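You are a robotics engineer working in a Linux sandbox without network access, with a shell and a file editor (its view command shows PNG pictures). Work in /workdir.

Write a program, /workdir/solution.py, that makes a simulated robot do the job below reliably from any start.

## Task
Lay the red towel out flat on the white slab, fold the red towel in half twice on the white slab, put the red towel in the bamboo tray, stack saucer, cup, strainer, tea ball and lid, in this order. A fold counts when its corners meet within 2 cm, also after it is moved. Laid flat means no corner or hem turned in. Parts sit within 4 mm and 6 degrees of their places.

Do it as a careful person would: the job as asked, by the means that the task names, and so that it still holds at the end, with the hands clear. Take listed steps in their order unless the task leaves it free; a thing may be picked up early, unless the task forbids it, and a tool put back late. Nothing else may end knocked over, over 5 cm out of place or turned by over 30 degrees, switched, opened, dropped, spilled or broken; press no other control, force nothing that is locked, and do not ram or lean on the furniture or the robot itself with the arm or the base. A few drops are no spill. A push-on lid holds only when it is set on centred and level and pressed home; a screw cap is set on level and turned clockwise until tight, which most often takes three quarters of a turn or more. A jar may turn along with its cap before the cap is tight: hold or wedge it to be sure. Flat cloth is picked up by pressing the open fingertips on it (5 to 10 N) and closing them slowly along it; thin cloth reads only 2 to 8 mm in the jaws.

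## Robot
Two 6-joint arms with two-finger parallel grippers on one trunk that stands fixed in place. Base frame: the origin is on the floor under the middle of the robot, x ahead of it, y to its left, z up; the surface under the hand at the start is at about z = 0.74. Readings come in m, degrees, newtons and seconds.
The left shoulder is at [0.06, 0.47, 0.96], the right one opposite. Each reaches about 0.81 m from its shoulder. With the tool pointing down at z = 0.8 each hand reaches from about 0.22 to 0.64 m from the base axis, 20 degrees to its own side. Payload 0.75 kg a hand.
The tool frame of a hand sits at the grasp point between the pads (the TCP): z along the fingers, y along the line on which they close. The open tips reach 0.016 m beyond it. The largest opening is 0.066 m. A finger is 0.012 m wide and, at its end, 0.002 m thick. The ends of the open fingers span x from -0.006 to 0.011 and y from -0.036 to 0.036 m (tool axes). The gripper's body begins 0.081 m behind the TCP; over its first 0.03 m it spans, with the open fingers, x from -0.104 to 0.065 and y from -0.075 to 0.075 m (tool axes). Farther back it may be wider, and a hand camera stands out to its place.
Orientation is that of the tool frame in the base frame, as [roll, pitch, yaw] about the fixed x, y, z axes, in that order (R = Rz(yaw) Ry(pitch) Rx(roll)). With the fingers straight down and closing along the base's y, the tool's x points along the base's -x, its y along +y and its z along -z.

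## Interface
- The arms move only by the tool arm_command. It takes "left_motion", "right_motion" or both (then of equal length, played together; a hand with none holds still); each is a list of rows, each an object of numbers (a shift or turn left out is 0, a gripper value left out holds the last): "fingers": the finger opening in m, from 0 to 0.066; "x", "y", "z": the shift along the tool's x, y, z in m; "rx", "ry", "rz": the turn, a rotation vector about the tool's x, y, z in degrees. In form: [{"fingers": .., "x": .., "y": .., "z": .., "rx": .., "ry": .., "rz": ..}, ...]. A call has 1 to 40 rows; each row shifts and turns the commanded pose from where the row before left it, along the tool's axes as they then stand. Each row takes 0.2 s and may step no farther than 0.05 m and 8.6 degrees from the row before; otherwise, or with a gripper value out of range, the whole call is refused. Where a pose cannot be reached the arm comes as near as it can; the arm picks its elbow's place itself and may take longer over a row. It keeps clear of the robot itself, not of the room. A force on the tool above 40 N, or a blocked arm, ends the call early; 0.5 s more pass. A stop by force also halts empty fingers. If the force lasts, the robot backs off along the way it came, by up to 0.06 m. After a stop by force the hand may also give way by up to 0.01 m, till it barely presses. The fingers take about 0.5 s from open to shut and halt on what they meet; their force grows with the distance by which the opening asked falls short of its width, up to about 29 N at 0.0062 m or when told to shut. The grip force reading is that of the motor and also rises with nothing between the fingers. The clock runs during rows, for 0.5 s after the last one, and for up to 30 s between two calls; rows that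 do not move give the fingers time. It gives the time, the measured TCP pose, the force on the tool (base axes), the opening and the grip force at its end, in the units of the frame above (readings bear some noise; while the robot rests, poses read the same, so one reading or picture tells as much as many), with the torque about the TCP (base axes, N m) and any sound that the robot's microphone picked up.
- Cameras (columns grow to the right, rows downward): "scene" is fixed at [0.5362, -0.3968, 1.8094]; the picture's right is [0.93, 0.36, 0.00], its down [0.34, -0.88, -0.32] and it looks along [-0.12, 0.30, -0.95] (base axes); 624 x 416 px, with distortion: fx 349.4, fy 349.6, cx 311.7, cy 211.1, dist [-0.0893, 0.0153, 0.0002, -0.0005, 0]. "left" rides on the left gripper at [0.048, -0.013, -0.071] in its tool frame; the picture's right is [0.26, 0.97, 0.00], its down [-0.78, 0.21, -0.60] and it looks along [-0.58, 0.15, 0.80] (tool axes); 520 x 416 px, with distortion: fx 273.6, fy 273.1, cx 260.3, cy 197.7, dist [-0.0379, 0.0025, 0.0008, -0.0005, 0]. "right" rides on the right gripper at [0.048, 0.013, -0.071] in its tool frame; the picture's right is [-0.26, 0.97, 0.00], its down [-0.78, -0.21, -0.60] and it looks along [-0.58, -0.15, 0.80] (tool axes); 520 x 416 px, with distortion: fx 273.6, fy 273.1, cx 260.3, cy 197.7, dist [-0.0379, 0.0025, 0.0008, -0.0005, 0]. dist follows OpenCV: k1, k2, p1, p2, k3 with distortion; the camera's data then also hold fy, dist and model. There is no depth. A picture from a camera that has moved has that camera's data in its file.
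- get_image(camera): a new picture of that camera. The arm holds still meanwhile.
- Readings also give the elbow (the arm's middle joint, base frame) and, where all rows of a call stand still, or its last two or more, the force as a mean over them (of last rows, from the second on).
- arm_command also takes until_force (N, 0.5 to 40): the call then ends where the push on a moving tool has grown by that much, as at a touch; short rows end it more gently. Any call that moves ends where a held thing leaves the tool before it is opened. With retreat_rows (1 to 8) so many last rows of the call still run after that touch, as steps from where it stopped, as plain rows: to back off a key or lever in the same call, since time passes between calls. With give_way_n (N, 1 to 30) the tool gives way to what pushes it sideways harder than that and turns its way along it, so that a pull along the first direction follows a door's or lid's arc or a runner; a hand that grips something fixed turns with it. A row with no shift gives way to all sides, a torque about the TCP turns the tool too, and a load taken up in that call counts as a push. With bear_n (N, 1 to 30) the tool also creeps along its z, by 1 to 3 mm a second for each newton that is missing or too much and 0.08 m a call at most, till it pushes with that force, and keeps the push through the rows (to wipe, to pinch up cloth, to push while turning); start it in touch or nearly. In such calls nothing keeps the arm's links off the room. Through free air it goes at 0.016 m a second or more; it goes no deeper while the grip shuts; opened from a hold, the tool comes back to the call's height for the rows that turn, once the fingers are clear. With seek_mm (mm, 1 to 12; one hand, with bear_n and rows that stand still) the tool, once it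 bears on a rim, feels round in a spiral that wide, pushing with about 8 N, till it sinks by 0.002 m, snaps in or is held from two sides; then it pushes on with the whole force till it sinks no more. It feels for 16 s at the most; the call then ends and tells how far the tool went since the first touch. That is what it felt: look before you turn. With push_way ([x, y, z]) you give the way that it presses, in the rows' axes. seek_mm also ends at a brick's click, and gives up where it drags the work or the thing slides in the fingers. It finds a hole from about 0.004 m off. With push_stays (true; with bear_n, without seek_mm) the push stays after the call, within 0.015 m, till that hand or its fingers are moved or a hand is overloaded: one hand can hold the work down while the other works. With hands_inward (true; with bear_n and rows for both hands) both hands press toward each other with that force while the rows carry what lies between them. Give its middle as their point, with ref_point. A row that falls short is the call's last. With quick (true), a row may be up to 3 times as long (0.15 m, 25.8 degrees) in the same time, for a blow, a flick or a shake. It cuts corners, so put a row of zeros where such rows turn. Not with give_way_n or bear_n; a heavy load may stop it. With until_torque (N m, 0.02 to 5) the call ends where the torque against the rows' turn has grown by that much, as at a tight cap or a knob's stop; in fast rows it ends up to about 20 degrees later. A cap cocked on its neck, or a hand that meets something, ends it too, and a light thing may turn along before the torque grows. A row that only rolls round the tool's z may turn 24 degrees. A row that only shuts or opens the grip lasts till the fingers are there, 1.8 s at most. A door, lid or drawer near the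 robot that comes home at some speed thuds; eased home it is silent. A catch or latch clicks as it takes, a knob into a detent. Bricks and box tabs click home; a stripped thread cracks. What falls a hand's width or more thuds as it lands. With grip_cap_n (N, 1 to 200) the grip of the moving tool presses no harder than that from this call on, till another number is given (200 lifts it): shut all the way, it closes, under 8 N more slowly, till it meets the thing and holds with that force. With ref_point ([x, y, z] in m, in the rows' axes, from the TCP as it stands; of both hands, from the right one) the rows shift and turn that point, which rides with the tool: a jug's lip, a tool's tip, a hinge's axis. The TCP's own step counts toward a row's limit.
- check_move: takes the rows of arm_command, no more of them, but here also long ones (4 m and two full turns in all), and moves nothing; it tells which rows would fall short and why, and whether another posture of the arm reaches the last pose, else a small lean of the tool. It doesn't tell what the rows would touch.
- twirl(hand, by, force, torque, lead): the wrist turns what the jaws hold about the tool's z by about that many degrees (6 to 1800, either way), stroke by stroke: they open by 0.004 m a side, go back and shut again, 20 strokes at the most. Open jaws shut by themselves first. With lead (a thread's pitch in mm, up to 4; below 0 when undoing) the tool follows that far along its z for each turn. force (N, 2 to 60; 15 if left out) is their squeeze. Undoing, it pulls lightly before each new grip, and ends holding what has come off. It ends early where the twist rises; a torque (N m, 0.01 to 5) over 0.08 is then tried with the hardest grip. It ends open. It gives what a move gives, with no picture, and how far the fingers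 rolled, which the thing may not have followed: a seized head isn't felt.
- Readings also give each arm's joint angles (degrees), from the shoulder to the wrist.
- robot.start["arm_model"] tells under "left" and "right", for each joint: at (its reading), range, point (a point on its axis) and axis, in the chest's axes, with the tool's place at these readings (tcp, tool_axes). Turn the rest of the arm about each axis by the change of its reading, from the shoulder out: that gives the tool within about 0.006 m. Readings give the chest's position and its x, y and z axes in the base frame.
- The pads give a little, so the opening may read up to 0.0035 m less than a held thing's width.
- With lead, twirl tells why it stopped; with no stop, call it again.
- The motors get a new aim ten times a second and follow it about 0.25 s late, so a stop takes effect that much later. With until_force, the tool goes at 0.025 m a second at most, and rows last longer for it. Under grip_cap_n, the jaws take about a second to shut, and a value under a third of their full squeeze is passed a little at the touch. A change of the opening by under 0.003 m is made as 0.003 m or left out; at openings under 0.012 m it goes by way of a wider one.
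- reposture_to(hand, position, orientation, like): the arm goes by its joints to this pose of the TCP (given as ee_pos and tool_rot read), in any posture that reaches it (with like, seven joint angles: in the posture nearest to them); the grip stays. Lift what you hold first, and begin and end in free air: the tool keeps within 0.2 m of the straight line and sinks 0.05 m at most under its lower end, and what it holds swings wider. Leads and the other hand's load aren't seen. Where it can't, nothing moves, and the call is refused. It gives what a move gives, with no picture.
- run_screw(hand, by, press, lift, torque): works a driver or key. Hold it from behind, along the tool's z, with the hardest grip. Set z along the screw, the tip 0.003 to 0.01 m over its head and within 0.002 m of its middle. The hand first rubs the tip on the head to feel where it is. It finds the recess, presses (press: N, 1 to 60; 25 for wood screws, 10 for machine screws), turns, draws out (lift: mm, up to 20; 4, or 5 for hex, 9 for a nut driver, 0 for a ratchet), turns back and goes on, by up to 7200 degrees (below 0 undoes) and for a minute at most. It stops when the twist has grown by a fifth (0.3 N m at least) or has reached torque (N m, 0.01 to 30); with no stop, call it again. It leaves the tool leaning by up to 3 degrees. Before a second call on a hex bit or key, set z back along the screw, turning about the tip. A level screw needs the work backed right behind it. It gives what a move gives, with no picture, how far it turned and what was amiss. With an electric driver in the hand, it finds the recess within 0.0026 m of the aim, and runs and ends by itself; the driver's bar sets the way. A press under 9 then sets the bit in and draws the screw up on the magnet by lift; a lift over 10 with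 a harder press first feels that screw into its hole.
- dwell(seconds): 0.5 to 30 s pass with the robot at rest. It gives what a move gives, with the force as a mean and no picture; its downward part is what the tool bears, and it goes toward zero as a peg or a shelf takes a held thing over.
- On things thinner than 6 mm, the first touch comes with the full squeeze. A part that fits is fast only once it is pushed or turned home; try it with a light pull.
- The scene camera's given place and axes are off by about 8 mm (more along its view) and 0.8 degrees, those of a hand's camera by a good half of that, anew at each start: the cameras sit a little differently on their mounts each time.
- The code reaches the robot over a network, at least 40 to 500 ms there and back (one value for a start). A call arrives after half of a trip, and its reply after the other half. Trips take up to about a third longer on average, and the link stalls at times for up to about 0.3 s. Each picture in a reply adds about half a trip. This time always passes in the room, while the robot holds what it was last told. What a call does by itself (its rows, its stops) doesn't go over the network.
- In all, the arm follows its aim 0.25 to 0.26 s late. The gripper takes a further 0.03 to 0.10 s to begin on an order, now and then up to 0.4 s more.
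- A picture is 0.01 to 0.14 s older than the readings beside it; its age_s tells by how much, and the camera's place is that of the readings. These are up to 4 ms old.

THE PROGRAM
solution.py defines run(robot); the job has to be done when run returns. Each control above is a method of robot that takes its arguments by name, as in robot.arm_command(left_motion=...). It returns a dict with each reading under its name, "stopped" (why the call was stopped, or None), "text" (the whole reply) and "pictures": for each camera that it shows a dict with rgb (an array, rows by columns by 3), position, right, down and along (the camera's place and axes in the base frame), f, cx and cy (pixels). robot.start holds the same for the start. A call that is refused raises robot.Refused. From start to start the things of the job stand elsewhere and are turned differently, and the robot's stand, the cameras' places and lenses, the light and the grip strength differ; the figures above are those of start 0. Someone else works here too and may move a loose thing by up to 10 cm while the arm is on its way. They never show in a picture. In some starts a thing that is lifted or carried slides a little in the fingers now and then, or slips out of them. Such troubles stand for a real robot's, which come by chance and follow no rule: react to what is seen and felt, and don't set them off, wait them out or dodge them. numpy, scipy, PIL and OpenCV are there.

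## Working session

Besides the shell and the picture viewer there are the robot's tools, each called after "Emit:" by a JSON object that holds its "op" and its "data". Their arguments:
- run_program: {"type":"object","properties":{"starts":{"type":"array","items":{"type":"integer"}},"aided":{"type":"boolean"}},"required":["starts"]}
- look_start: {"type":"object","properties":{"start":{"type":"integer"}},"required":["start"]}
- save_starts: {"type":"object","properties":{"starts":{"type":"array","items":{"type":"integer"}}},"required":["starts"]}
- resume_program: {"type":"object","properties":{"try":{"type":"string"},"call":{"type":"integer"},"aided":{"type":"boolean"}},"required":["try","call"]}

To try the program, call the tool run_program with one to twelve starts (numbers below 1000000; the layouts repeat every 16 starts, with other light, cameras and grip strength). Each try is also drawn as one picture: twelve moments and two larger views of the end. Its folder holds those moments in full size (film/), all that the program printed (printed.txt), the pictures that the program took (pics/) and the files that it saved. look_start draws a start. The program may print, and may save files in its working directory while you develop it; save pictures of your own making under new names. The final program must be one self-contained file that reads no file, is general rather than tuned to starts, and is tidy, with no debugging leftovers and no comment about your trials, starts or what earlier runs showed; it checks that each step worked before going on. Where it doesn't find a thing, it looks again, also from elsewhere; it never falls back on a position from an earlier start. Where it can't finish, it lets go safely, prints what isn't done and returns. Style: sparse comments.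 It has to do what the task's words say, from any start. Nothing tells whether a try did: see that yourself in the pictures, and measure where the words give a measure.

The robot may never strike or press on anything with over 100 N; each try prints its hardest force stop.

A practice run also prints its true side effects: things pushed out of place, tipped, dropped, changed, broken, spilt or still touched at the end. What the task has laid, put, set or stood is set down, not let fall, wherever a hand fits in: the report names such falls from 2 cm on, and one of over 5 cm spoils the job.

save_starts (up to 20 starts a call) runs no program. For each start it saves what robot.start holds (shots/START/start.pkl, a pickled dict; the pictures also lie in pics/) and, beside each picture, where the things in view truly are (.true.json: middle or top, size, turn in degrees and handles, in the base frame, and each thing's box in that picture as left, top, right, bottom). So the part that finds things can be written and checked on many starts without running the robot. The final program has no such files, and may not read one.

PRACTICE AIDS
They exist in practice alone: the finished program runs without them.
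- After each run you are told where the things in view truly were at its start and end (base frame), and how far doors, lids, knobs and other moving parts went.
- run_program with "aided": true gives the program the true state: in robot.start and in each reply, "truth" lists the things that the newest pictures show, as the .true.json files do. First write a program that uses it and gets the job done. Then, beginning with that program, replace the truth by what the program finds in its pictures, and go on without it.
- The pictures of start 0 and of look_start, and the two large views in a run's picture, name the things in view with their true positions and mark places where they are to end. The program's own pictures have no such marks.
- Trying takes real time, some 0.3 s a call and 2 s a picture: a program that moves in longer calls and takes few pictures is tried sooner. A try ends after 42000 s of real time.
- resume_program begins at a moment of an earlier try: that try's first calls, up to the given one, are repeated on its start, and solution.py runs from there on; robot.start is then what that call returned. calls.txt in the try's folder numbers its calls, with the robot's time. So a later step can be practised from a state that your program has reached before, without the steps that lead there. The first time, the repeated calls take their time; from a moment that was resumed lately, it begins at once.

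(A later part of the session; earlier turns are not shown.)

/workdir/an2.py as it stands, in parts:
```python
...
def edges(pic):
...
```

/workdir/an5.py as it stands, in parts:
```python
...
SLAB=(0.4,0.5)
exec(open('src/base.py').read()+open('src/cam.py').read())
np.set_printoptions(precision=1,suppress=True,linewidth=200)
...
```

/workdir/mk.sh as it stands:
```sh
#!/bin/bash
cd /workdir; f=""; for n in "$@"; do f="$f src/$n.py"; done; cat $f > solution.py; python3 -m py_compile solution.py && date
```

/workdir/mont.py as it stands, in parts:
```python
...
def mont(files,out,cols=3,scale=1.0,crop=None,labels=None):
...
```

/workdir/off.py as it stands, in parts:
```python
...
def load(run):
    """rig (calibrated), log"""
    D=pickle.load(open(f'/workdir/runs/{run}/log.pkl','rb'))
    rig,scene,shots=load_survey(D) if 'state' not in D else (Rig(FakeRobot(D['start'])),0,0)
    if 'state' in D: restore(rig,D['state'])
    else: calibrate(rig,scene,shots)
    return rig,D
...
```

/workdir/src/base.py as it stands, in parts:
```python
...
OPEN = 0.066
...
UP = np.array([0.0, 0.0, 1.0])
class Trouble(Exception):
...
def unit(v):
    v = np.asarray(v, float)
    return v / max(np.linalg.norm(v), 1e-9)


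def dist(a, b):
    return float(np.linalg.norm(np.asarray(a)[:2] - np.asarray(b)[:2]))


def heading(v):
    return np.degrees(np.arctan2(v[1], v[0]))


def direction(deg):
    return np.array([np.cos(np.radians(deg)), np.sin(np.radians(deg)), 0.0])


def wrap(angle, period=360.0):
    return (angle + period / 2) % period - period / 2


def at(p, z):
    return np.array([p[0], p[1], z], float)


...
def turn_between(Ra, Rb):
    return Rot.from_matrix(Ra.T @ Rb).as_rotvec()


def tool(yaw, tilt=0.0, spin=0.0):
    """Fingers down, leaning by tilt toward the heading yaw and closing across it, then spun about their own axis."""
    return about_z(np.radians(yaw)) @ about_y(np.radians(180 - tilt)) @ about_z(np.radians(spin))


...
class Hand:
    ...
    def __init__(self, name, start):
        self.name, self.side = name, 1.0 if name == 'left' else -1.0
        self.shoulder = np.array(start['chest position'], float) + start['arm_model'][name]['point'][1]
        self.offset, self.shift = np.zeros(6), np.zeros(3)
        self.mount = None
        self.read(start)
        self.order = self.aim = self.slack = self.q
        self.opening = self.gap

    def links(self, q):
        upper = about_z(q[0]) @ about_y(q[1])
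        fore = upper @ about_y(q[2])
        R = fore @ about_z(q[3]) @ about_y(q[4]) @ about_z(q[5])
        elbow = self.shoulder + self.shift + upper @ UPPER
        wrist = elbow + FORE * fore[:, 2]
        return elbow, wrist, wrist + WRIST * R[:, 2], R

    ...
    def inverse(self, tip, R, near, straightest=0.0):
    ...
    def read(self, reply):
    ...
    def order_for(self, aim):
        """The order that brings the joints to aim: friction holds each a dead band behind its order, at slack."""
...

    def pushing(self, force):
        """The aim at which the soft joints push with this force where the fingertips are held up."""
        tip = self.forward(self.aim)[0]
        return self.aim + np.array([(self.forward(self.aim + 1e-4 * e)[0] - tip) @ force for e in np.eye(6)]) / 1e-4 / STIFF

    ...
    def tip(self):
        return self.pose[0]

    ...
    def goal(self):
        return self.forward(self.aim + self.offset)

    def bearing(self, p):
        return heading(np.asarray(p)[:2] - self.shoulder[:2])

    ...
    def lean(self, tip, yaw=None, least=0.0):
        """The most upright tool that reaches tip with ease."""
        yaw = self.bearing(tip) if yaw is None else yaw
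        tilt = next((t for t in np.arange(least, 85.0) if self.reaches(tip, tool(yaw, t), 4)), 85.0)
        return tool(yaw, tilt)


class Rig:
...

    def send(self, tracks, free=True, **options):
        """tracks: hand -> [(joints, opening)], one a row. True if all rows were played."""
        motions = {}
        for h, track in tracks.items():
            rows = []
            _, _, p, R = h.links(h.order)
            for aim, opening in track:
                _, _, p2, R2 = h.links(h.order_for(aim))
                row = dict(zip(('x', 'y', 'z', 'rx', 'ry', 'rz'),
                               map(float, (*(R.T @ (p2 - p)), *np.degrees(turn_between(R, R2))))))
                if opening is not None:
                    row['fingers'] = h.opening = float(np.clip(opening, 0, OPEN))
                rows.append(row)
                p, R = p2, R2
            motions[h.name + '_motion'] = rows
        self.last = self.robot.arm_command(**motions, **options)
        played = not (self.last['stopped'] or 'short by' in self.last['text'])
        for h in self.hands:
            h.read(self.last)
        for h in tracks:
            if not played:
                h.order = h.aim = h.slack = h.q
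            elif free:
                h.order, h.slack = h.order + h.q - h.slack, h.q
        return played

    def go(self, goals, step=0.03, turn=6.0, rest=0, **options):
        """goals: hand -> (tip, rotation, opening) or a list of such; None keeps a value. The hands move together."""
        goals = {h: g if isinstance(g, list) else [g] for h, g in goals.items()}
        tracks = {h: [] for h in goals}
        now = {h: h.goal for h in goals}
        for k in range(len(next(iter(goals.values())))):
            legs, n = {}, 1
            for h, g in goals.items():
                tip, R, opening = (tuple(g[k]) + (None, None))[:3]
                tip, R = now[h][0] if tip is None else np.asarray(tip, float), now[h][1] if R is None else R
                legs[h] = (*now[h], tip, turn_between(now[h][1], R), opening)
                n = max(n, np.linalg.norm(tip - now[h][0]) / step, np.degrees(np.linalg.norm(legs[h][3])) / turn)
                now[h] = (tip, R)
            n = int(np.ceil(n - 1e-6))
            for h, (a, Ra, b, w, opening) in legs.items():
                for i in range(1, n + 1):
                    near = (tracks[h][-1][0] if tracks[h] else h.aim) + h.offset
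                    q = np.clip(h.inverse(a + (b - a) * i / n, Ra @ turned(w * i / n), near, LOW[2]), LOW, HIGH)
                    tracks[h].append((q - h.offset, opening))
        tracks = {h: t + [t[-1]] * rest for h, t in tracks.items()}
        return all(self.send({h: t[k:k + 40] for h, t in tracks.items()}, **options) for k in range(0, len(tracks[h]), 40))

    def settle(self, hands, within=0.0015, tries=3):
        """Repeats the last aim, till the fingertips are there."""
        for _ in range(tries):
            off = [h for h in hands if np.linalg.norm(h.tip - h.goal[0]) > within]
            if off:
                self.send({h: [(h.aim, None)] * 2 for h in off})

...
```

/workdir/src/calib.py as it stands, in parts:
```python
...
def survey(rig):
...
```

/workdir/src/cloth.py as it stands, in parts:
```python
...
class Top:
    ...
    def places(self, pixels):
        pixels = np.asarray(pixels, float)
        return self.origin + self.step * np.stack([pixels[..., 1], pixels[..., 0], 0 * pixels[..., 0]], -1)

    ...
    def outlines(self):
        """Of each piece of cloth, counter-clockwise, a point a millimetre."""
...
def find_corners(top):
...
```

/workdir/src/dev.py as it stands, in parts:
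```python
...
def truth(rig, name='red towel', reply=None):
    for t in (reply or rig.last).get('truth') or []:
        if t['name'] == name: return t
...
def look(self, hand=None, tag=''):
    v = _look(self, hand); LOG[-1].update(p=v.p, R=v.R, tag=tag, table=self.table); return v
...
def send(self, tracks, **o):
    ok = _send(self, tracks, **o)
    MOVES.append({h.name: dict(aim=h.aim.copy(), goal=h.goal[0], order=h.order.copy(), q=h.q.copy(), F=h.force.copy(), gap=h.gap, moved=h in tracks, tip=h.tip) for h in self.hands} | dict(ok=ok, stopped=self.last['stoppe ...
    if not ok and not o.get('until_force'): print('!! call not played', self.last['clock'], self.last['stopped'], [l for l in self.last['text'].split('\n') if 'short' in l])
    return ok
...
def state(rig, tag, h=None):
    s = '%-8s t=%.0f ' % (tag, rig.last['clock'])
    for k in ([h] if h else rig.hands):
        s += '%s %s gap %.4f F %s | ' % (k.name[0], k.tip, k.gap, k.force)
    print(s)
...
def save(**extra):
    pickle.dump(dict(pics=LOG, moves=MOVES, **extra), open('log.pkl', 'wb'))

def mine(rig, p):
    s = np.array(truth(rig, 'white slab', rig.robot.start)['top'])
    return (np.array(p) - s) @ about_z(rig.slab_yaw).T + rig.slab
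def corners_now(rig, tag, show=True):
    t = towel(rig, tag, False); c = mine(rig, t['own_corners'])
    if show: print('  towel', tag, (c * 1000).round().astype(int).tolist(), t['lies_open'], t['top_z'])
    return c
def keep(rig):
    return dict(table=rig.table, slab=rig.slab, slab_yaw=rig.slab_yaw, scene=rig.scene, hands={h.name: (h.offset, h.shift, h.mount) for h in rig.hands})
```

View /workdir/v/m.png

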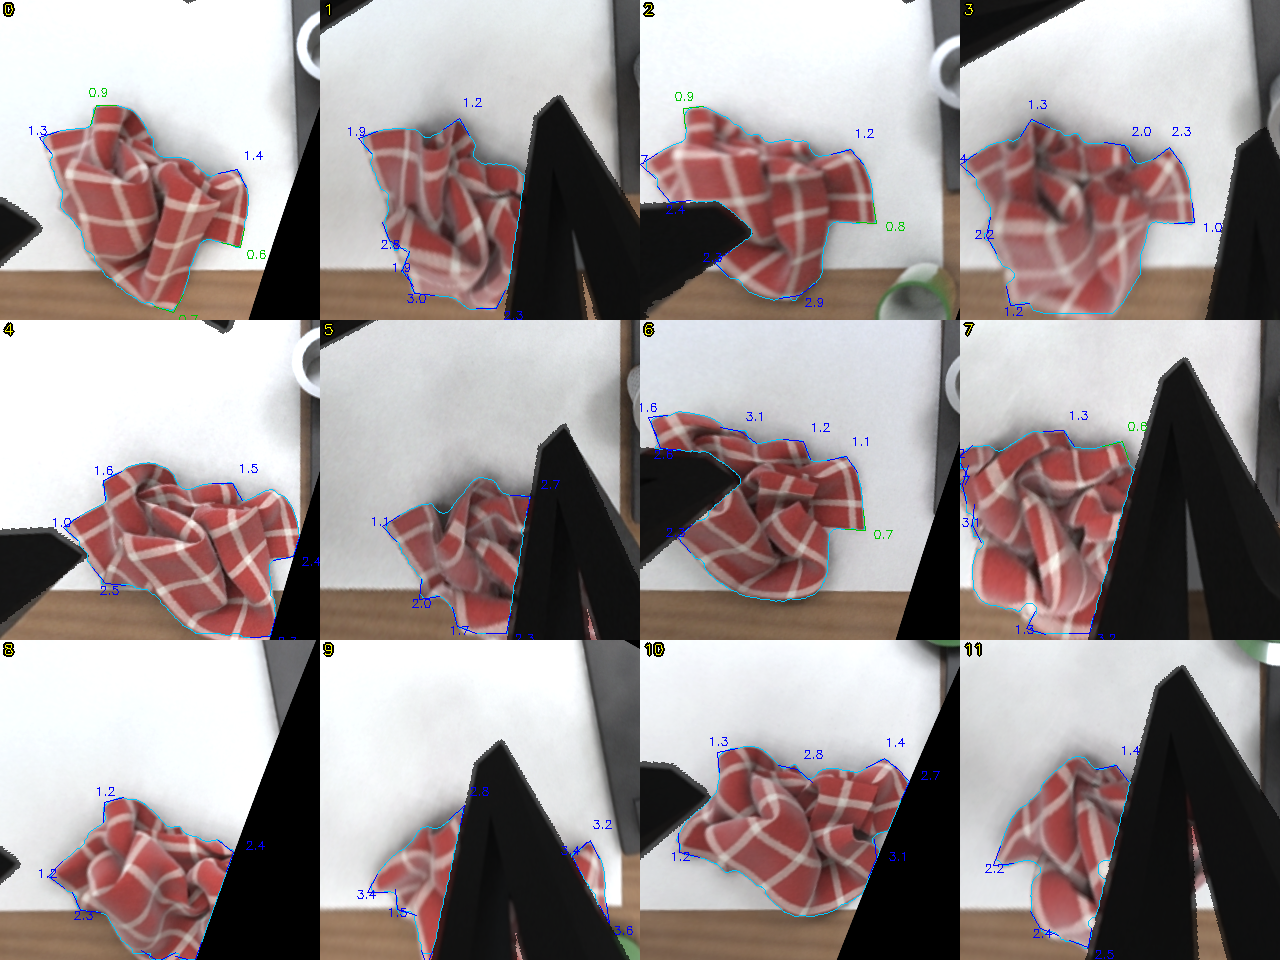

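```bash
cd /workdir && cat > src/x.py <<'E'

PINCH = 0.026

def pinch_spot(corner, yaw, width=PINCH, margin=0.005):
    """Where both fingertips stand just inside the corner's edges."""
    u, v = direction(yaw + 90), direction(yaw)
    return corner.point + sum(e * (margin + (width / 2 + 0.002) * abs(u @ e) + 0.005 * abs(v @ e)) for e in corner.edges)


def pinch(rig, spots, width=PINCH, force=6.0, n=6, tag=''):
    G = {h: (at(p, rig.table), h.lean(at(p, rig.table), yaw)) for h, (p, yaw) in spots.items()}
    rig.go({h: [(p + 0.05 * UP, R, width), (p + 0.012 * UP, R)] for h, (p, R) in G.items()})
    rig.settle(G)
    e0 = {h: h.tip - h.goal[0] for h in G}
    rig.go({h: (p, R) for h, (p, R) in G.items()}, step=0.006, free=False)
    press = {h: h.pushing(-force * UP) for h in G}
    rig.send({h: [(press[h], None)] * 2 for h in G}, free=False)
    e1 = {h: (h.tip - G[h][0], h.force) for h in G}
    for h in G: rig.look(h, 'down' + tag)
    rig.send({h: [(press[h], w) for w in np.linspace(width, 0, n)[1:]] + [(press[h], 0)] for h in G}, free=False)
    for h in G:
        rig.look(h, 'shut' + tag)
        print('  pinch', h.name, 'hover', (e0[h] * 1000).round(1), 'down', (e1[h][0] * 1000).round(1), e1[h][1], 'shut', ((h.tip - G[h][0]) * 1000).round(1), h.force, 'gap', h.gap, 't', rig.last['clock'])
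    for h in G:
        h.aim = h.inverse(*G[h], h.aim + h.offset) - h.offset
    rig.go({h: (p + 0.05 * UP, R) for h, (p, R) in G.items()}, step=0.015)
    return all(h.gap > 0.0006 for h in G)


def corner_near(rig, h, guess, height=0.08):
    p = at(guess, rig.table + height)
    rig.go({h: (p, h.lean(p), OPEN)})
    top = Top(rig.look(h, 'hover'), at(guess, rig.table + 0.001), 0.1, 0.0005)
    found = [c for c in find_corners(top) if dist(c.point, guess) < 0.025]
    if not found:
        raise Trouble('no corner')
    print('  corner', ((found[0].point - guess) * 1000).round(1), found[0].flaws.round(2))
    return found[0]
E
cat > src/e5.py <<'E'

def grab(rig, h, i):
    for k in range(3):
        c = corners_now(rig, 'grab', False)
        corner = corner_near(rig, h, c[i])
        yaw = h.bearing(corner.point)
        print('   closing vs inward', round(wrap(yaw + 90 - heading(corner.inward), 180)))
        if pinch(rig, {h: (pinch_spot(corner, yaw), yaw)}): return
    raise Trouble('no grip')

def carry(h, p, tilt=0, yaw=None):
    p = np.array(p, float)
    return p, h.lean(p, yaw, tilt)

def job(rig):
    L, R = rig.hands
    survey(rig); s = rig.slab
    rig.go({R: ([0.3, -0.35, 0.95], tool(20))})
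    grab(rig, L, 0)
    rig.go({L: [carry(L, L.tip + 0.1 * UP, 20), carry(L, [0.45, s[1] + 0.05, 1.2], 40), carry(L, [0.42, s[1] - 0.06, 1.2], 40)]}, step=0.025, rest=4)
    state(rig, 'high', L); corners_now(rig, 'high')
    rig.go({L: [carry(L, [0.42, s[1] + 0.0, 1.1], 40), carry(L, [0.42, s[1] + 0.2, 0.92], 40)]}, step=0.02)
    c = corners_now(rig, 'tail')
    grab(rig, R, 2)
    def both(x, z, tilt, w): return {h: carry(h, [x, s[1] + w * h.side, z], tilt, -50 * h.side) for h in (L, R)}
    def seq(l, w): return {h: [both(*q, w)[h] for q in l] for h in (L, R)}
    def stretch(ws, z):
        rig.go(both(0.52, z, 45, ws[0]), step=0.025)
        for w in ws[1:]:
            rig.go(both(0.52, z, 45, w), step=0.005, free=False)
            print('   w', 2 * w, 'apart %.4f' % np.linalg.norm(L.tip - R.tip), L.force, R.force, L.gap, R.gap)
    stretch([0.17, 0.19, 0.2, 0.205], 1.02); corners_now(rig, 'taut')
    rig.go(seq([(0.6, 1.0, 45), (0.56, 0.92, 40), (0.42, 0.79, 30), (0.36, 0.755, 30)], 0.195), step=0.02)
    c = corners_now(rig, 'diag')
    rig.go({R: [(None, None, 0.03), (R.tip + [0, -0.03, 0.1],)]})
    rig.look(R, 'diag')
    grab(rig, R, 1)
    rig.go({R: (R.tip + 0.05 * UP,), L: (L.tip + 0.1 * UP,)})
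    stretch([0.14, 0.155, 0.165], 1.08); corners_now(rig, 'taut')
    rig.go(seq([(0.62, 1.03, 45), (0.58, 0.96, 40), (0.38, 0.78, 30), (0.31, 0.75, 30)], 0.162), step=0.02)
    corners_now(rig, 'laid')
    rig.go({h: [(None, None, 0.03), (h.tip + [-0.02, 0.02 * h.side, 0.03],), (h.tip + [-0.02, 0.08 * h.side, 0.2], tool(0), OPEN)] for h in (L, R)})
    corners_now(rig, 'flat'); rig.look(L, 'flat'); rig.look(R, 'flat')

def run(robot):
    rig = Rig(robot)
    try: job(rig)
    except Trouble as e: print('TROUBLE', e)
    finally: save(start=robot.start, state=keep(rig))
E
python3 - <<'E'
s=open('/workdir/src/dev.py').read()
i=s.index('def keep(rig):')
s=s[:i]+'''def keep(rig):
    return dict(table=rig.table, slab=rig.slab, slab_yaw=rig.slab_yaw, scene=rig.scene, hands={h.name: (h.offset, h.shift, h.mount, h.fingers) for h in rig.hands},
                white={h.name if h else 'scene': w for h, w in rig.white.items()})
'''
open('/workdir/src/dev.py','w').write(s)
E
./mk.sh base cam calib cloth dev x e5
```

```text
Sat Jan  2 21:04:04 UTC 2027
```

Emit:
{"op": "run_program", "data": {"starts": [0,1,5], "aided": true}}

```text
start 0: the program ran to its end; ended at 70 s after 60 calls; force stops 0; side effects: none; picture: runs/008_start0/film.png
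truly, at the start (base frame, m): red towel middle [0.526, 0.111, 0.76], its own corners [[0.582, 0.207, 0.742], [0.473, 0.121, 0.741], [0.503, -0.007, 0.741], [0.597, 0.148, 0.744]], 25% lying open; white slab top [0.448, -0.02, 0.74], turned -90.0 degrees; towel tray top [0.464, -0.36, 0.746], turned -104.0 degrees; green saucer middle [0.318, 0.258, 0.757], turned -25.0 degrees; green tea cup middle [0.421, 0.372, 0.783], turned -90.0 degrees; tea strainer middle [0.634, 0.316, 0.761], turned 72.0 degrees; pressed tea ball middle [0.535, 0.277, 0.762], turned -91.0 degrees; green cup lid middle [0.309, 0.372, 0.766], turned 86.0 degrees; tea board middle [0.423, 0.325, 0.747], turned -90.0 degrees
truly, at the end (base frame, m): red towel middle [0.531, 0.119, 0.756], its own corners [[0.581, 0.238, 0.741], [0.476, 0.127, 0.741], [0.5, -0.009, 0.741], [0.597, 0.164, 0.741]], 27% lying open; white slab top [0.448, -0.02, 0.74], turned -90.0 degrees; towel tray top [0.464, -0.36, 0.746], turned -104.0 degrees; green saucer middle [0.318, 0.258, 0.757], turned -25.0 degrees; green tea cup middle [0.421, 0.372, 0.783], turned -90.0 degrees; tea strainer middle [0.634, 0.316, 0.761], turned 72.0 degrees; pressed tea ball middle [0.535, 0.277, 0.762], turned -91.0 degrees; green cup lid middle [0.309, 0.372, 0.766], turned 86.0 degrees; tea board middle [0.423, 0.325, 0.747], turned -90.0 degrees; bamboo tray middle [0.464, -0.36, 0.751], turned -104.0 degrees
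  corner [ 1.1 -1.1 -1. ] [0.14 0.49 0.06 0.16 0.56 0.  ]
   closing vs inward 34
  pinch left hover [-2.6  0.2 -3.5] down [ 1.4 -0.6  2.7] [-3.7  1.  15.2] shut [-0.9 -5.7  2.4] [-9.9  2.7 15.2] gap 0.0 t 43.0
  corner [ 0.3  0.3 -1. ] [0.3  0.32 0.16 0.04 0.54 0.  ]
   closing vs inward 31
  pinch left hover [0.5 1.4 1.8] down [ 1.  -4.   2.2] [11.9 -5.6 13.8] shut [-2.3 -8.6  2.2] [-3.4  1.1 15.5] gap 0.0 t 55.7
  corner [ 0.  0. -1.] [0.3  0.32 0.12 0.06 0.51 0.  ]
   closing vs inward 28
  pinch left hover [-0.9  3.5 -1.5] down [ 5.4 -1.7  2.1] [-5.6  3.  15.6] shut [ 2.9 -6.3  1.9] [ 1.6 -2.2 15. ] gap 0.0 t 68.8
TROUBLE no grip

start 1: the program ran to its end; ended at 61 s after 41 calls; force stops 0; side effects: tea towel is still touched; picture: runs/008_start1/film.png
truly, at the start (base frame, m): red towel middle [0.51, 0.071, 0.762], its own corners [[0.546, 0.179, 0.742], [0.462, 0.063, 0.741], [0.536, -0.044, 0.741], [0.604, 0.169, 0.741]], 24% lying open; white slab top [0.448, -0.02, 0.74], turned -90.0 degrees; towel tray top [0.408, -0.339, 0.746], turned -89.0 degrees; green saucer middle [0.306, 0.364, 0.757], turned -4.0 degrees; green tea cup middle [0.402, 0.37, 0.783], turned -92.0 degrees; tea strainer middle [0.427, 0.254, 0.771], turned -108.0 degrees; pressed tea ball middle [0.512, 0.271, 0.762], turned -94.0 degrees; green cup lid middle [0.548, 0.386, 0.766], turned 112.0 degrees; tea board middle [0.402, 0.323, 0.747], turned -92.0 degrees; bamboo tray middle [0.408, -0.339, 0.751], turned -89.0 degrees
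truly, at the end (base frame, m): red towel middle [0.419, 0.065, 0.785], its own corners [[0.443, 0.232, 0.742], [0.385, -0.052, 0.742], [0.425, -0.026, 0.741], [0.452, 0.204, 0.895]], 35% lying open; white slab top [0.448, -0.02, 0.74], turned -90.0 degrees; towel tray top [0.408, -0.339, 0.746], turned -89.0 degrees; green saucer middle [0.306, 0.364, 0.757], turned -4.0 degrees; green tea cup middle [0.402, 0.37, 0.783], turned -92.0 degrees; tea strainer middle [0.427, 0.254, 0.771], turned -108.0 degrees; pressed tea ball middle [0.512, 0.271, 0.762], turned -94.0 degrees; green cup lid middle [0.548, 0.386, 0.766], turned 112.0 degrees; tea board middle [0.402, 0.323, 0.747], turned -92.0 degrees; bamboo tray middle [0.408, -0.339, 0.751], turned -89.0 degrees
  corner [-4.4  0.5 -1. ] [0.62 1.15 0.58 0.91 0.64 0.  ]
   closing vs inward 10
  pinch left hover [ 1.4 -1.4  4.3] down [-1.1 -0.3 -0.3] [ 5.1 -4.2 14.9] shut [-4.3 -1.5 -0.6] [-3.8  0.1 15.4] gap 0.0011 t 44.8
high     t=52 l [ 0.4164 -0.0557  1.2018] gap 0.0006 F [-8.1 12.5 -8. ] | 
  towel high [[486, -6, 1036], [374, -74, 794], [417, -63, 839], [449, -35, 1195]] 0.13 1.212
  towel tail [[434, 258, 750], [380, -27, 750], [420, 0, 749], [449, 230, 905]] 0.35 0.933
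TROUBLE no corner

start 5: the program crashed; ended at 56 s after 34 calls; force stops 0; side effects: tea towel is still touched; picture: runs/008_start5/film.png
truly, at the start (base frame, m): red towel middle [0.585, 0.047, 0.761], its own corners [[0.565, 0.155, 0.741], [0.541, 0.019, 0.742], [0.63, -0.052, 0.741], [0.652, 0.103, 0.741]], 20% lying open; white slab top [0.498, -0.02, 0.74], turned -90.0 degrees; towel tray top [0.433, -0.326, 0.746], turned -94.0 degrees; green saucer middle [0.365, 0.244, 0.757], turned 48.0 degrees; green tea cup middle [0.52, 0.365, 0.783], turned -104.0 degrees; tea strainer middle [0.504, 0.241, 0.771], turned 36.0 degrees; pressed tea ball middle [0.596, 0.276, 0.762], turned -91.0 degrees; green cup lid middle [0.645, 0.346, 0.763], turned -104.0 degrees; tea board middle [0.484, 0.323, 0.747], turned -90.0 degrees; bamboo tray middle [0.433, -0.326, 0.751], turned -94.0 degrees
truly, at the end (base frame, m): red towel middle [0.585, 0.048, 0.759], its own corners [[0.547, 0.147, 0.741], [0.541, 0.019, 0.742], [0.63, -0.052, 0.741], [0.65, 0.102, 0.742]], 20% lying open; white slab top [0.498, -0.02, 0.74], turned -90.0 degrees; towel tray top [0.433, -0.326, 0.746], turned -94.0 degrees; green saucer middle [0.365, 0.244, 0.757], turned 48.0 degrees; green tea cup middle [0.52, 0.365, 0.783], turned -104.0 degrees; tea strainer middle [0.504, 0.241, 0.771], turned 36.0 degrees; pressed tea ball middle [0.596, 0.276, 0.762], turned -91.0 degrees; green cup lid middle [0.645, 0.346, 0.763], turned -104.0 degrees; tea board middle [0.484, 0.323, 0.747], turned -90.0 degrees; bamboo tray middle [0.433, -0.326, 0.751], turned -94.0 degrees
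  corner [-0.3  1.  -0. ] [0.43 0.22 0.2  0.06 0.59 0.  ]
   closing vs inward -16
  pinch left hover [-0.6 -0.2 -2.1] down [1.5 0.5 1.8] [11.  -6.6 11.7] shut [-1.8 -2.3  1.6] [ 4.8 -4.  11.7] gap 0.0 t 55.2
Traceback (most recent call last):
  File "solution.py", line 688, in run
    try: job(rig)
         ~~~^^^^^
  File "solution.py", line 660, in job
    grab(rig, L, 0)
    ~~~~^^^^^^^^^^^
  File "solution.py", line 649, in grab
    if pinch(rig, {h: (pinch_spot(corner, yaw), yaw)}): return
       ~~~~~^^^^^^^^^^^^^^^^^^^^^^^^^^^^^^^^^^^^^^^^^^
  File "solution.py", line 629, in pinch
    rig.go({h: (p + 0.05 * UP, R) for h, (p, R) in G.items()}, step=0.015)
    ~~~~~~^^^^^^^^^^^^^^^^^^^^^^^^^^^^^^^^^^^^^^^^^^^^^^^^^^^^^^^^^^^^^^^^
  File "solution.py", line 213, in go
    return all(self.send({h: t[k:k + 40] for h, t in tracks.items()}, **options) for k in range(0, len(tracks[h]), 40))
  File "solution.py", line 213, in <genexpr>
    return all(self.send({h: t[k:k + 40] for h, t in tracks.items()}, **options) for k in range(0, len(tracks[h]), 40))
               ~~~~~~~~~^^^^^^^^^^^^^^^^^^^^^^^^^^^^^^^^^^^^^^^^^^^^^^^^^^^^^^^^
  File "solution.py", line 576, in send
    ok = _send(self, tracks, **o)
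  File "solution.py", line 182, in send
    self.last = self.robot.arm_command(**motions, **options)
                ~~~~~~~~~~~~~~~~~~~~~~^^^^^^^^^^^^^^^^^^^^^^
Refused: row 1 steps farther than a row can; nothing moved
```

```bash
cd /workdir && cat > pin.py <<'E'
import pickle,cv2,numpy as np,sys
from mont import mont
ims=[];lab=[]
for s in sys.argv[2:]:
    D=pickle.load(open(f'runs/{s}/log.pkl','rb'))
    for d in D['pics']:
        if any(d['tag'].startswith(t) for t in sys.argv[1].split(',')) and d['cam']!='scene':
            ims.append(d['pic']['rgb'][60:330,110:410,::-1]);lab.append(f"{s[-3:]} {d['tag']} {d['gap'][d['cam']]}")
mont(ims,'v/m.png',4 if len(ims)<9 else 6,1.2 if len(ims)<9 else 0.85,labels=lab)
E
python3 pin.py down,shut 008_start0 008_start1 008_start5
```

```text
(no output)
```

View /workdir/v/m.png

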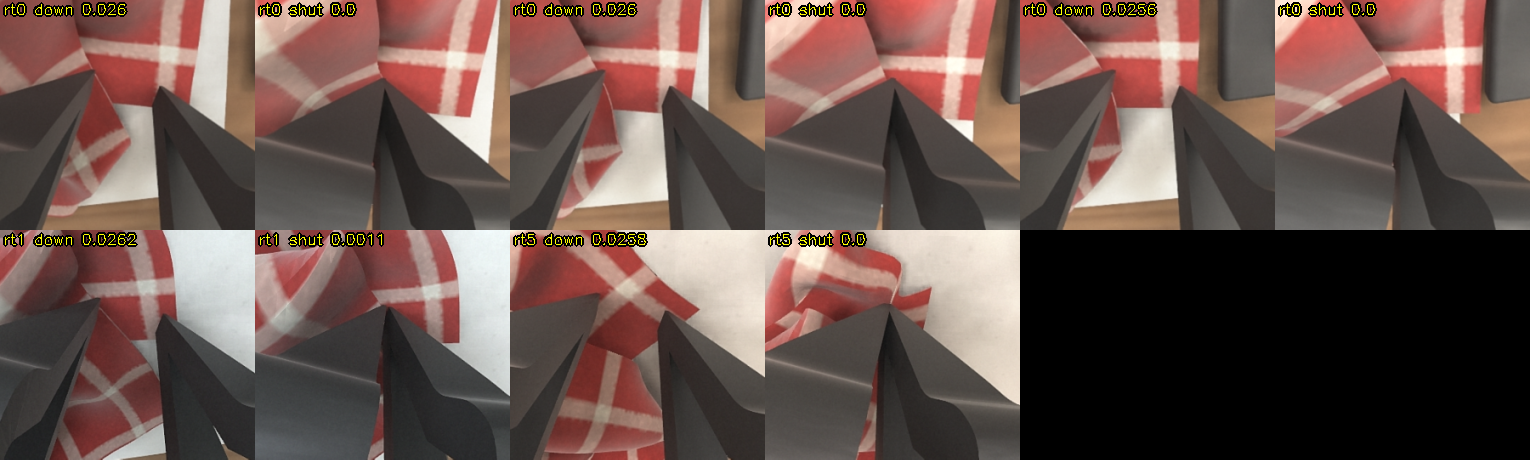

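```bash
cd /workdir && cat > sh.py <<'E'
import pickle,cv2,numpy as np,sys
from mont import mont
# sh.py tags runs...   (scene pictures are cropped)
ims=[];lab=[]
for s in sys.argv[2:]:
    D=pickle.load(open(f'runs/{s}/log.pkl','rb'))
    for k,d in enumerate(D['pics']):
        if any(d['tag'].startswith(t) for t in sys.argv[1].split(',')):
            im=d['pic']['rgb'][...,::-1]
            if d['cam']=='scene': im=cv2.resize(im[60:337,170:517],(520,416),interpolation=cv2.INTER_CUBIC)
            ims.append(im);lab.append(f"{s[9:]} #{k} {d['tag']} {d['cam'][0]}")
n=len(ims);mont(ims,'v/m.png',3 if n<7 else 4 if n<13 else 5,0.9 if n<7 else 0.7 if n<13 else 0.58,labels=lab)
E
python3 sh.py high,tail,hover 008_start1
```

```text
(no output)
```

View /workdir/v/m.png

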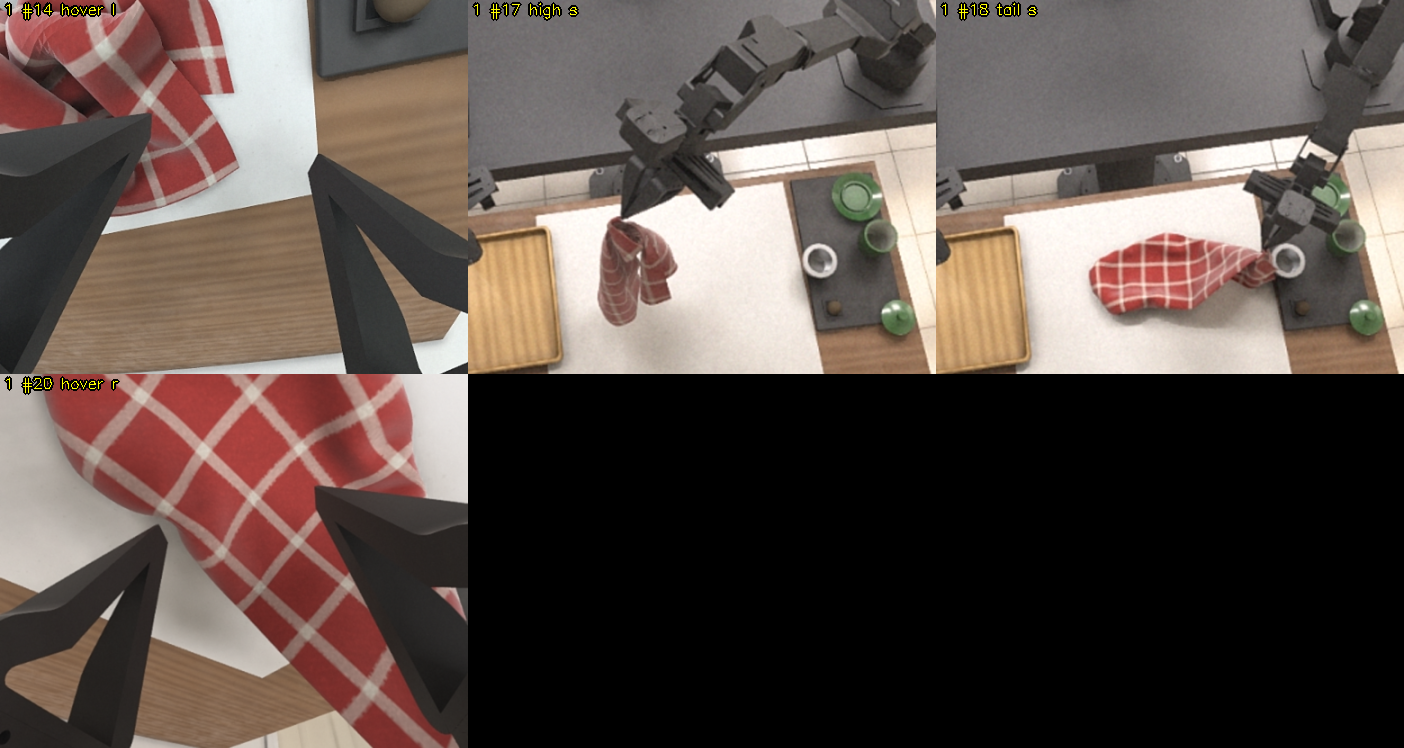

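```bash
cd /workdir && python3 - <<'E'
s=open('src/base.py').read()
i=s.index("    def send(self, tracks");j=s.index("    def go(self, goals")
s=s[:i]+'''    def send(self, tracks, free=True, **options):
        """tracks: hand -> [(joints, opening)], one a row. True if all rows were played."""
        rows = {h: [] for h in tracks}
        for steps in zip(*tracks.values()):
            before = {h: h.order for h in tracks}
            moves = {h: h.order_for(aim) - before[h] for h, (aim, _) in zip(tracks, steps)}
            n = int(max(np.abs(h.row(before[h], h.order)).reshape(2, 3).__pow__(2).sum(1).__pow__(0.5).__truediv__([0.045, 7.8]).max() for h in tracks)) + 1
            for h, (_, opening) in zip(tracks, steps):
                for k in range(n):
                    row = dict(zip(('x', 'y', 'z', 'rx', 'ry', 'rz'), h.row(before[h] + moves[h] * k / n, before[h] + moves[h] * (k + 1) / n)))
                    rows[h].append(row if opening is None else dict(row, fingers=float(np.clip(opening, 0, OPEN))))
        played = True
        for k in range(0, len(rows[h]), 40):
            if played:
                self.last = self.robot.arm_command(**{h.name + '_motion': r[k:k + 40] for h, r in rows.items()}, **options)
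                played = not (self.last['stopped'] or 'short by' in self.last['text'])
        for h in self.hands:
            h.read(self.last)
        for h in tracks:
            if not played:
                h.order = h.aim = h.slack = h.q
            elif free:
                h.order, h.slack = h.order + h.q - h.slack, h.q
        return played

'''+s[j:]
s=s.replace("""            n = int(max(np.abs(h.row(before[h], h.order)).reshape(2, 3).__pow__(2).sum(1).__pow__(0.5).__truediv__([0.045, 7.8]).max() for h in tracks)) + 1
""","""            sizes = [np.linalg.norm(np.reshape(h.row(before[h], h.order), (2, 3)), axis=1) for h in tracks]
            n = int(np.max(sizes / np.array([0.045, 7.8]))) + 1
""")
s=s.replace("""        tracks = {h: t + [t[-1]] * rest for h, t in tracks.items()}
        return all(self.send({h: t[k:k + 40] for h, t in tracks.items()}, **options) for k in range(0, len(tracks[h]), 40))
""","""        return self.send({h: t + [t[-1]] * rest for h, t in tracks.items()}, **options)
""")
s=s.replace("""    def pushing(self""","""    def row(self, a, b):
        (_, _, p, R), (_, _, p2, R2) = self.links(a), self.links(b)
        return [*map(float, R.T @ (p2 - p)), *map(float, np.degrees(turn_between(R, R2)))]

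    def pushing(self""")
s=s.replace("        self.opening = self.gap\n","")
open('src/base.py','w').write(s)
s=open('src/dev.py').read()
s+='''def resume(rig, run):
    S = pickle.load(open(f'/workdir/runs/{run}/log.pkl', 'rb'))
    rig.start0 = S.get('start0', S['start']); S = S['state']
    rig.table, rig.slab, rig.slab_yaw, rig.scene = S['table'], S['slab'], S['slab_yaw'], S['scene']
    rig.white = {None: S['white']['scene']}
    for h in rig.hands:
        h.offset, h.shift, h.mount, h.fingers = S['hands'][h.name]; rig.white[h] = S['white'][h.name]

def run(robot):
    rig = Rig(robot); rig.start0 = robot.start
    try: job(rig)
    except Trouble as e: print('TROUBLE', e)
    finally: save(start=robot.start, start0=rig.start0, state=keep(rig))
'''
s=s.replace("truth(rig, 'white slab', rig.robot.start)","truth(rig, 'white slab', rig.start0)")
open('src/dev.py','w').write(s)
s=open('src/e5.py').read()
open('src/e5.py','w').write(s[:s.index('def run(robot)')])
s=open('src/e5.py').read()
open('src/x.py','a').write('\n'+s[:s.index('def job')])
E
cat > src/e6.py <<'E'

def job(rig):
    L, R = rig.hands
    resume(rig, '008_start1'); s = rig.slab
    rig.go({R: ([0.3, -0.35, 0.95], tool(20))})
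    rig.go({L: [carry(L, [0.45, s[1] + 0.1, 1.22], 40), carry(L, [0.42, s[1] - 0.12, 1.22], 40)]}, step=0.025, rest=4)
    c = corners_now(rig, 'high'); z = L.tip[2] - (c[1][2] - rig.table)
    rig.go({L: [carry(L, [0.42, s[1] - 0.12, z + 0.01], 40), carry(L, [0.42, s[1] + 0.0, z - 0.06], 40)]}, step=0.02)
    corners_now(rig, 'tail')
    rig.go({L: [carry(L, [0.42, s[1] + 0.12, z - 0.14], 40), carry(L, [0.42, s[1] + 0.22, z - 0.24], 40)]}, step=0.02)
    c = corners_now(rig, 'tail')
    grab(rig, R, 1)
    def both(x, z, tilt, w): return {h: carry(h, [x, s[1] + w * h.side, z], tilt, -50 * h.side) for h in (L, R)}
    def seq(l, w): return {h: [both(*q, w)[h] for q in l] for h in (L, R)}
    def stretch(ws, z):
        rig.go(both(0.52, z, 45, ws[0]), step=0.025)
        for w in ws[1:]:
            rig.go(both(0.52, z, 45, w), step=0.005, free=False)
            print('   w', 2 * w, 'apart %.4f' % np.linalg.norm(L.tip - R.tip), L.force, R.force, L.gap, R.gap)
    stretch([0.17, 0.19, 0.2, 0.205], 1.02); corners_now(rig, 'taut')
    rig.go(seq([(0.6, 1.0, 45), (0.56, 0.92, 40), (0.42, 0.79, 30), (0.36, 0.755, 30)], 0.195), step=0.02)
    c = corners_now(rig, 'diag')
E
./mk.sh base cam calib cloth dev x e6
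```

```text
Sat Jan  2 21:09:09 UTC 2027
```

Emit:
{"op": "resume_program", "data": {"try": "008_start1", "call": 41, "aided": true}}

```text
start 1: the program ran to its end; ended at 79 s after 10 calls; force stops 0; side effects: tea towel is still touched; picture: runs/009_start1/film.png
truly, at the start (base frame, m): red towel middle [0.51, 0.071, 0.762], its own corners [[0.546, 0.179, 0.742], [0.462, 0.063, 0.741], [0.536, -0.044, 0.741], [0.604, 0.169, 0.741]], 24% lying open; white slab top [0.448, -0.02, 0.74], turned -90.0 degrees; towel tray top [0.408, -0.339, 0.746], turned -89.0 degrees; green saucer middle [0.306, 0.364, 0.757], turned -4.0 degrees; green tea cup middle [0.402, 0.37, 0.783], turned -92.0 degrees; tea strainer middle [0.427, 0.254, 0.771], turned -108.0 degrees; pressed tea ball middle [0.512, 0.271, 0.762], turned -94.0 degrees; green cup lid middle [0.548, 0.386, 0.766], turned 112.0 degrees; tea board middle [0.402, 0.323, 0.747], turned -92.0 degrees; bamboo tray middle [0.408, -0.339, 0.751], turned -89.0 degrees
truly, at the end (base frame, m): red towel middle [0.43, 0.057, 0.776], its own corners [[0.462, 0.23, 0.741], [0.37, -0.118, 0.741], [0.442, -0.064, 0.741], [0.461, 0.216, 0.871]], 36% lying open; white slab top [0.448, -0.02, 0.74], turned -90.0 degrees; towel tray top [0.408, -0.339, 0.746], turned -89.0 degrees; green saucer middle [0.306, 0.364, 0.757], turned -4.0 degrees; green tea cup middle [0.402, 0.37, 0.783], turned -92.0 degrees; tea strainer middle [0.427, 0.254, 0.771], turned -108.0 degrees; pressed tea ball middle [0.512, 0.271, 0.762], turned -94.0 degrees; green cup lid middle [0.548, 0.386, 0.766], turned 112.0 degrees; tea board middle [0.402, 0.323, 0.747], turned -92.0 degrees; bamboo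 tray middle [0.408, -0.339, 0.751], turned -89.0 degrees
  towel high [[475, -53, 1051], [418, -164, 828], [441, -123, 866], [438, -87, 1206]] 0.13 1.232
  towel tail [[477, 107, 922], [382, -149, 751], [439, -35, 758], [467, 26, 1067]] 0.2 1.085
  towel tail [[453, 256, 749], [366, -93, 749], [437, -38, 749], [457, 241, 881]] 0.36 0.912
TROUBLE no corner
```

```bash
cd /workdir && python3 sh.py high,tail,hover 009_start1
```

```text
(no output)
```

View /workdir/v/m.png

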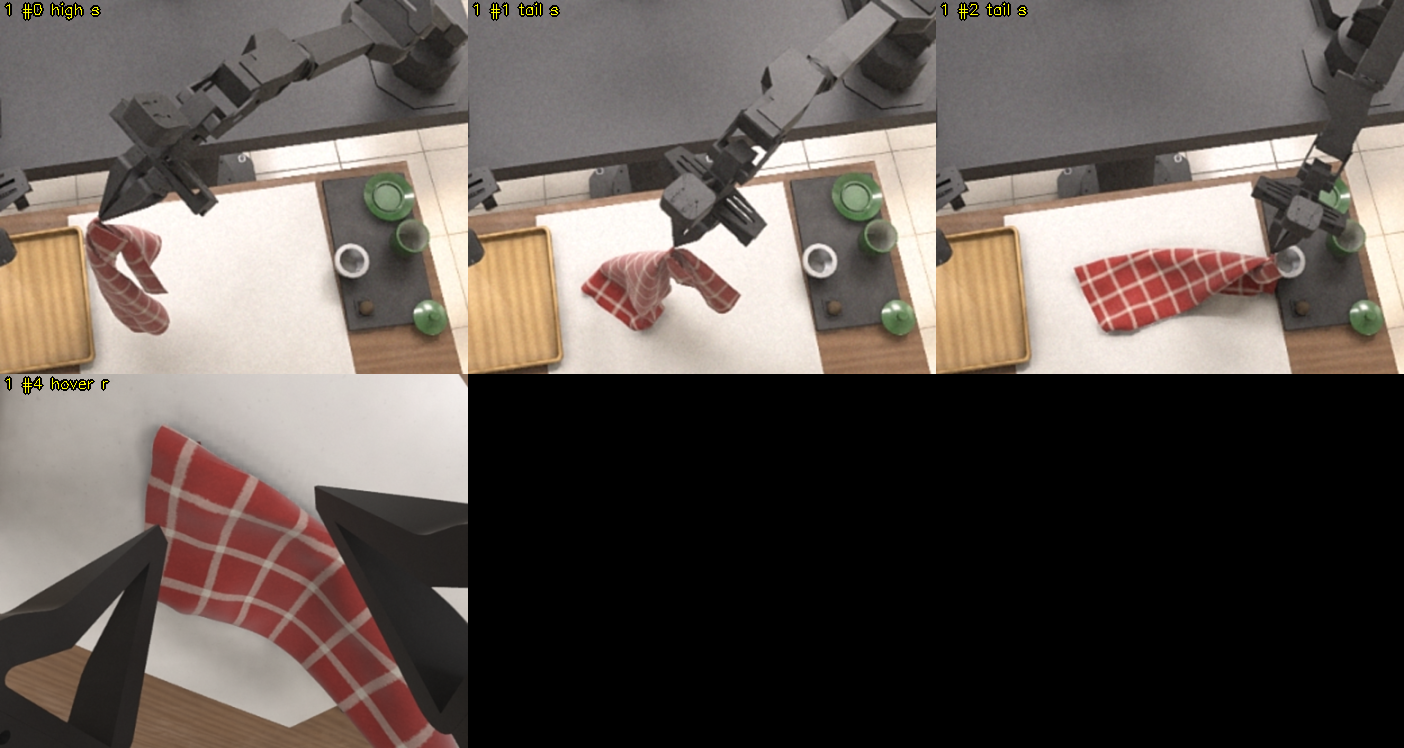

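```bash
cd /workdir && cat >> src/x.py <<'E'

def end_of(top, origin):
    """The cloth's point farthest from origin, and the way into the cloth from there."""
    line = max(top.outlines(), key=len)
    point = line[np.argmax(np.linalg.norm(line - origin, axis=1))]
    cloth = top.places(np.argwhere(top.cloth)[:, ::-1])
    return point, unit(cloth[np.linalg.norm(cloth - point, axis=1) < 0.04].mean(0) - point)

def facing(h, p, way):
    return h.bearing(p) + wrap(heading(way) - h.bearing(p), 180)

def both(rig, x, z, tilt, w, yaw=50):
    return {h: carry(h, [x, rig.slab[1] + 0.02 + w * h.side, z], tilt, -yaw * h.side) for h in rig.hands}
def seq(rig, l, w): return {h: [both(rig, *q[:3], w, *q[3:])[h] for q in l] for h in rig.hands}
def stretch(rig, ws, z, x=0.52):
    L, R = rig.hands
    rig.go(both(rig, x, z, 45, ws[0]), step=0.025)
    for w in ws[1:]:
        rig.go(both(rig, x, z, 45, w), step=0.005, free=False)
        print('   w', 2 * w, 'apart %.4f' % np.linalg.norm(L.tip - R.tip), L.force, R.force, L.gap, R.gap)
E
cat > src/e6.py <<'E'

def job(rig):
    L, R = rig.hands
    resume(rig, '009_start1'); s = rig.slab
    top = Top(rig.look(R, 'hover'), at(R.tip, rig.table + 0.001), 0.1, 0.001)
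    p, way = end_of(top, at(L.tip, rig.table))
    print(p, way)
    pinch(rig, {R: (p + 0.022 * way, facing(R, p, way))}, width=0.06, n=8)
    stretch(rig, [0.16, 0.18, 0.19, 0.2, 0.21], 1.02); corners_now(rig, 'taut')
    rig.go(seq(rig, [(0.6, 1.0, 45), (0.56, 0.92, 40), (0.42, 0.79, 30), (0.36, 0.765, 30)], 0.19), step=0.02)
    c = corners_now(rig, 'diag')
E
./mk.sh base cam calib cloth dev x e6
```

```text
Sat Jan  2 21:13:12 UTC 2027
```

Emit:
{"op": "resume_program", "data": {"try": "009_start1", "call": 10, "aided": true}}

```text
start 1: the program crashed; ended at 15 s after 1 calls; force stops 0; side effects: none; picture: runs/010_start1/film.png
truly, at the start (base frame, m): red towel middle [0.51, 0.071, 0.762], its own corners [[0.546, 0.179, 0.742], [0.462, 0.063, 0.741], [0.536, -0.044, 0.741], [0.604, 0.169, 0.741]], 24% lying open; white slab top [0.448, -0.02, 0.74], turned -90.0 degrees; towel tray top [0.408, -0.339, 0.746], turned -89.0 degrees; green saucer middle [0.306, 0.364, 0.757], turned -4.0 degrees; green tea cup middle [0.402, 0.37, 0.783], turned -92.0 degrees; tea strainer middle [0.427, 0.254, 0.771], turned -108.0 degrees; pressed tea ball middle [0.512, 0.271, 0.762], turned -94.0 degrees; green cup lid middle [0.548, 0.386, 0.766], turned 112.0 degrees; tea board middle [0.402, 0.323, 0.747], turned -92.0 degrees; bamboo tray middle [0.408, -0.339, 0.751], turned -89.0 degrees
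truly, at the end (base frame, m): red towel middle [0.51, 0.071, 0.762], its own corners [[0.546, 0.179, 0.742], [0.462, 0.063, 0.741], [0.536, -0.044, 0.741], [0.604, 0.169, 0.741]], 24% lying open; white slab top [0.448, -0.02, 0.74], turned -90.0 degrees; towel tray top [0.408, -0.339, 0.746], turned -89.0 degrees; green saucer middle [0.306, 0.364, 0.757], turned -4.0 degrees; green tea cup middle [0.402, 0.37, 0.783], turned -92.0 degrees; tea strainer middle [0.427, 0.254, 0.771], turned -108.0 degrees; pressed tea ball middle [0.512, 0.271, 0.762], turned -94.0 degrees; green cup lid middle [0.548, 0.386, 0.766], turned 112.0 degrees; tea board middle [0.402, 0.323, 0.747], turned -92.0 degrees; bamboo tray middle [0.408, -0.339, 0.751], turned -89.0 degrees
Traceback (most recent call last):
  File "solution.py", line 616, in run
    try: job(rig)
         ~~~^^^^^
  File "solution.py", line 697, in job
    p, way = end_of(top, at(L.tip, rig.table))
             ~~~~~~^^^^^^^^^^^^^^^^^^^^^^^^^^^
  File "solution.py", line 675, in end_of
    line = max(top.outlines(), key=len)
ValueError: max() iterable argument is empty
```

```bash
cd /workdir && tail -12 runs/009_start1/calls.txt
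```

```text
40 60.4 s arm_command
41 60.5 s get_image
42 63.7 s arm_command
43 69.5 s arm_command
44 69.6 s get_image
45 72.4 s arm_command
46 72.5 s get_image
47 76.3 s arm_command
48 76.4 s get_image
49 76.5 s get_image
50 79.2 s arm_command
51 79.3 s get_image
```

Emit:
{"op": "resume_program", "data": {"try": "009_start1", "call": 51, "aided": true}}

```text
start 1: the program ran to its end; ended at 109 s after 19 calls; force stops 0; side effects: tea towel is still touched; picture: runs/011_start1/film.png
truly, at the start (base frame, m): red towel middle [0.51, 0.071, 0.762], its own corners [[0.546, 0.179, 0.742], [0.462, 0.063, 0.741], [0.536, -0.044, 0.741], [0.604, 0.169, 0.741]], 24% lying open; white slab top [0.448, -0.02, 0.74], turned -90.0 degrees; towel tray top [0.408, -0.339, 0.746], turned -89.0 degrees; green saucer middle [0.306, 0.364, 0.757], turned -4.0 degrees; green tea cup middle [0.402, 0.37, 0.783], turned -92.0 degrees; tea strainer middle [0.427, 0.254, 0.771], turned -108.0 degrees; pressed tea ball middle [0.512, 0.271, 0.762], turned -94.0 degrees; green cup lid middle [0.548, 0.386, 0.766], turned 112.0 degrees; tea board middle [0.402, 0.323, 0.747], turned -92.0 degrees; bamboo tray middle [0.408, -0.339, 0.751], turned -89.0 degrees
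truly, at the end (base frame, m): red towel middle [0.433, 0.009, 0.752], its own corners [[0.553, 0.15, 0.741], [0.366, -0.143, 0.766], [0.535, -0.144, 0.741], [0.402, 0.209, 0.742]], 49% lying open; white slab top [0.448, -0.02, 0.74], turned -90.0 degrees; towel tray top [0.408, -0.339, 0.746], turned -89.0 degrees; green saucer middle [0.306, 0.364, 0.757], turned -4.0 degrees; green tea cup middle [0.402, 0.37, 0.783], turned -92.0 degrees; tea strainer middle [0.427, 0.254, 0.771], turned -108.0 degrees; pressed tea ball middle [0.512, 0.271, 0.762], turned -94.0 degrees; green cup lid middle [0.548, 0.386, 0.766], turned 112.0 degrees; tea board middle [0.402, 0.323, 0.747], turned -92.0 degrees; bamboo tray middle [0.408, -0.339, 0.751], turned -89.0 degrees
[ 0.3756 -0.1511  0.7488] [0.4697 0.8828 0.    ]
  pinch right hover [-0.9  2.9  1.6] down [-1.4 -2.8 -6.1] [-0.2 -2.  10.3] shut [ 5.3 -8.2 -5.9] [6.  2.7 8.7] gap 0.0038 t 94.1
   w 0.36 apart 0.3580 [ 8.  -4.2 -0.3] [10.3  6.8  1.4] 0.0008 0.0034
   w 0.38 apart 0.3769 [ 9.5 -4.4 -0.2] [9.9 6.2 0.7] 0.0008 0.0034
   w 0.4 apart 0.3963 [ 9.2 -4.2  0.5] [8.2 6.1 0.2] 0.0008 0.0034
   w 0.42 apart 0.4143 [ 9.6 -4.8 -0.1] [ 8.7  4.8 -0.3] 0.0008 0.0034
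  towel taut [[536, 155, 844], [526, -142, 1023], [530, -106, 882], [545, 239, 1001]] 0.18 1.05
  towel diag [[545, 178, 749], [362, -118, 774], [531, -117, 749], [394, 235, 750]] 0.49 0.8
```

```bash
cd /workdir && python3 sh.py down,shut,taut,diag 011_start1
```

```text
(no output)
```

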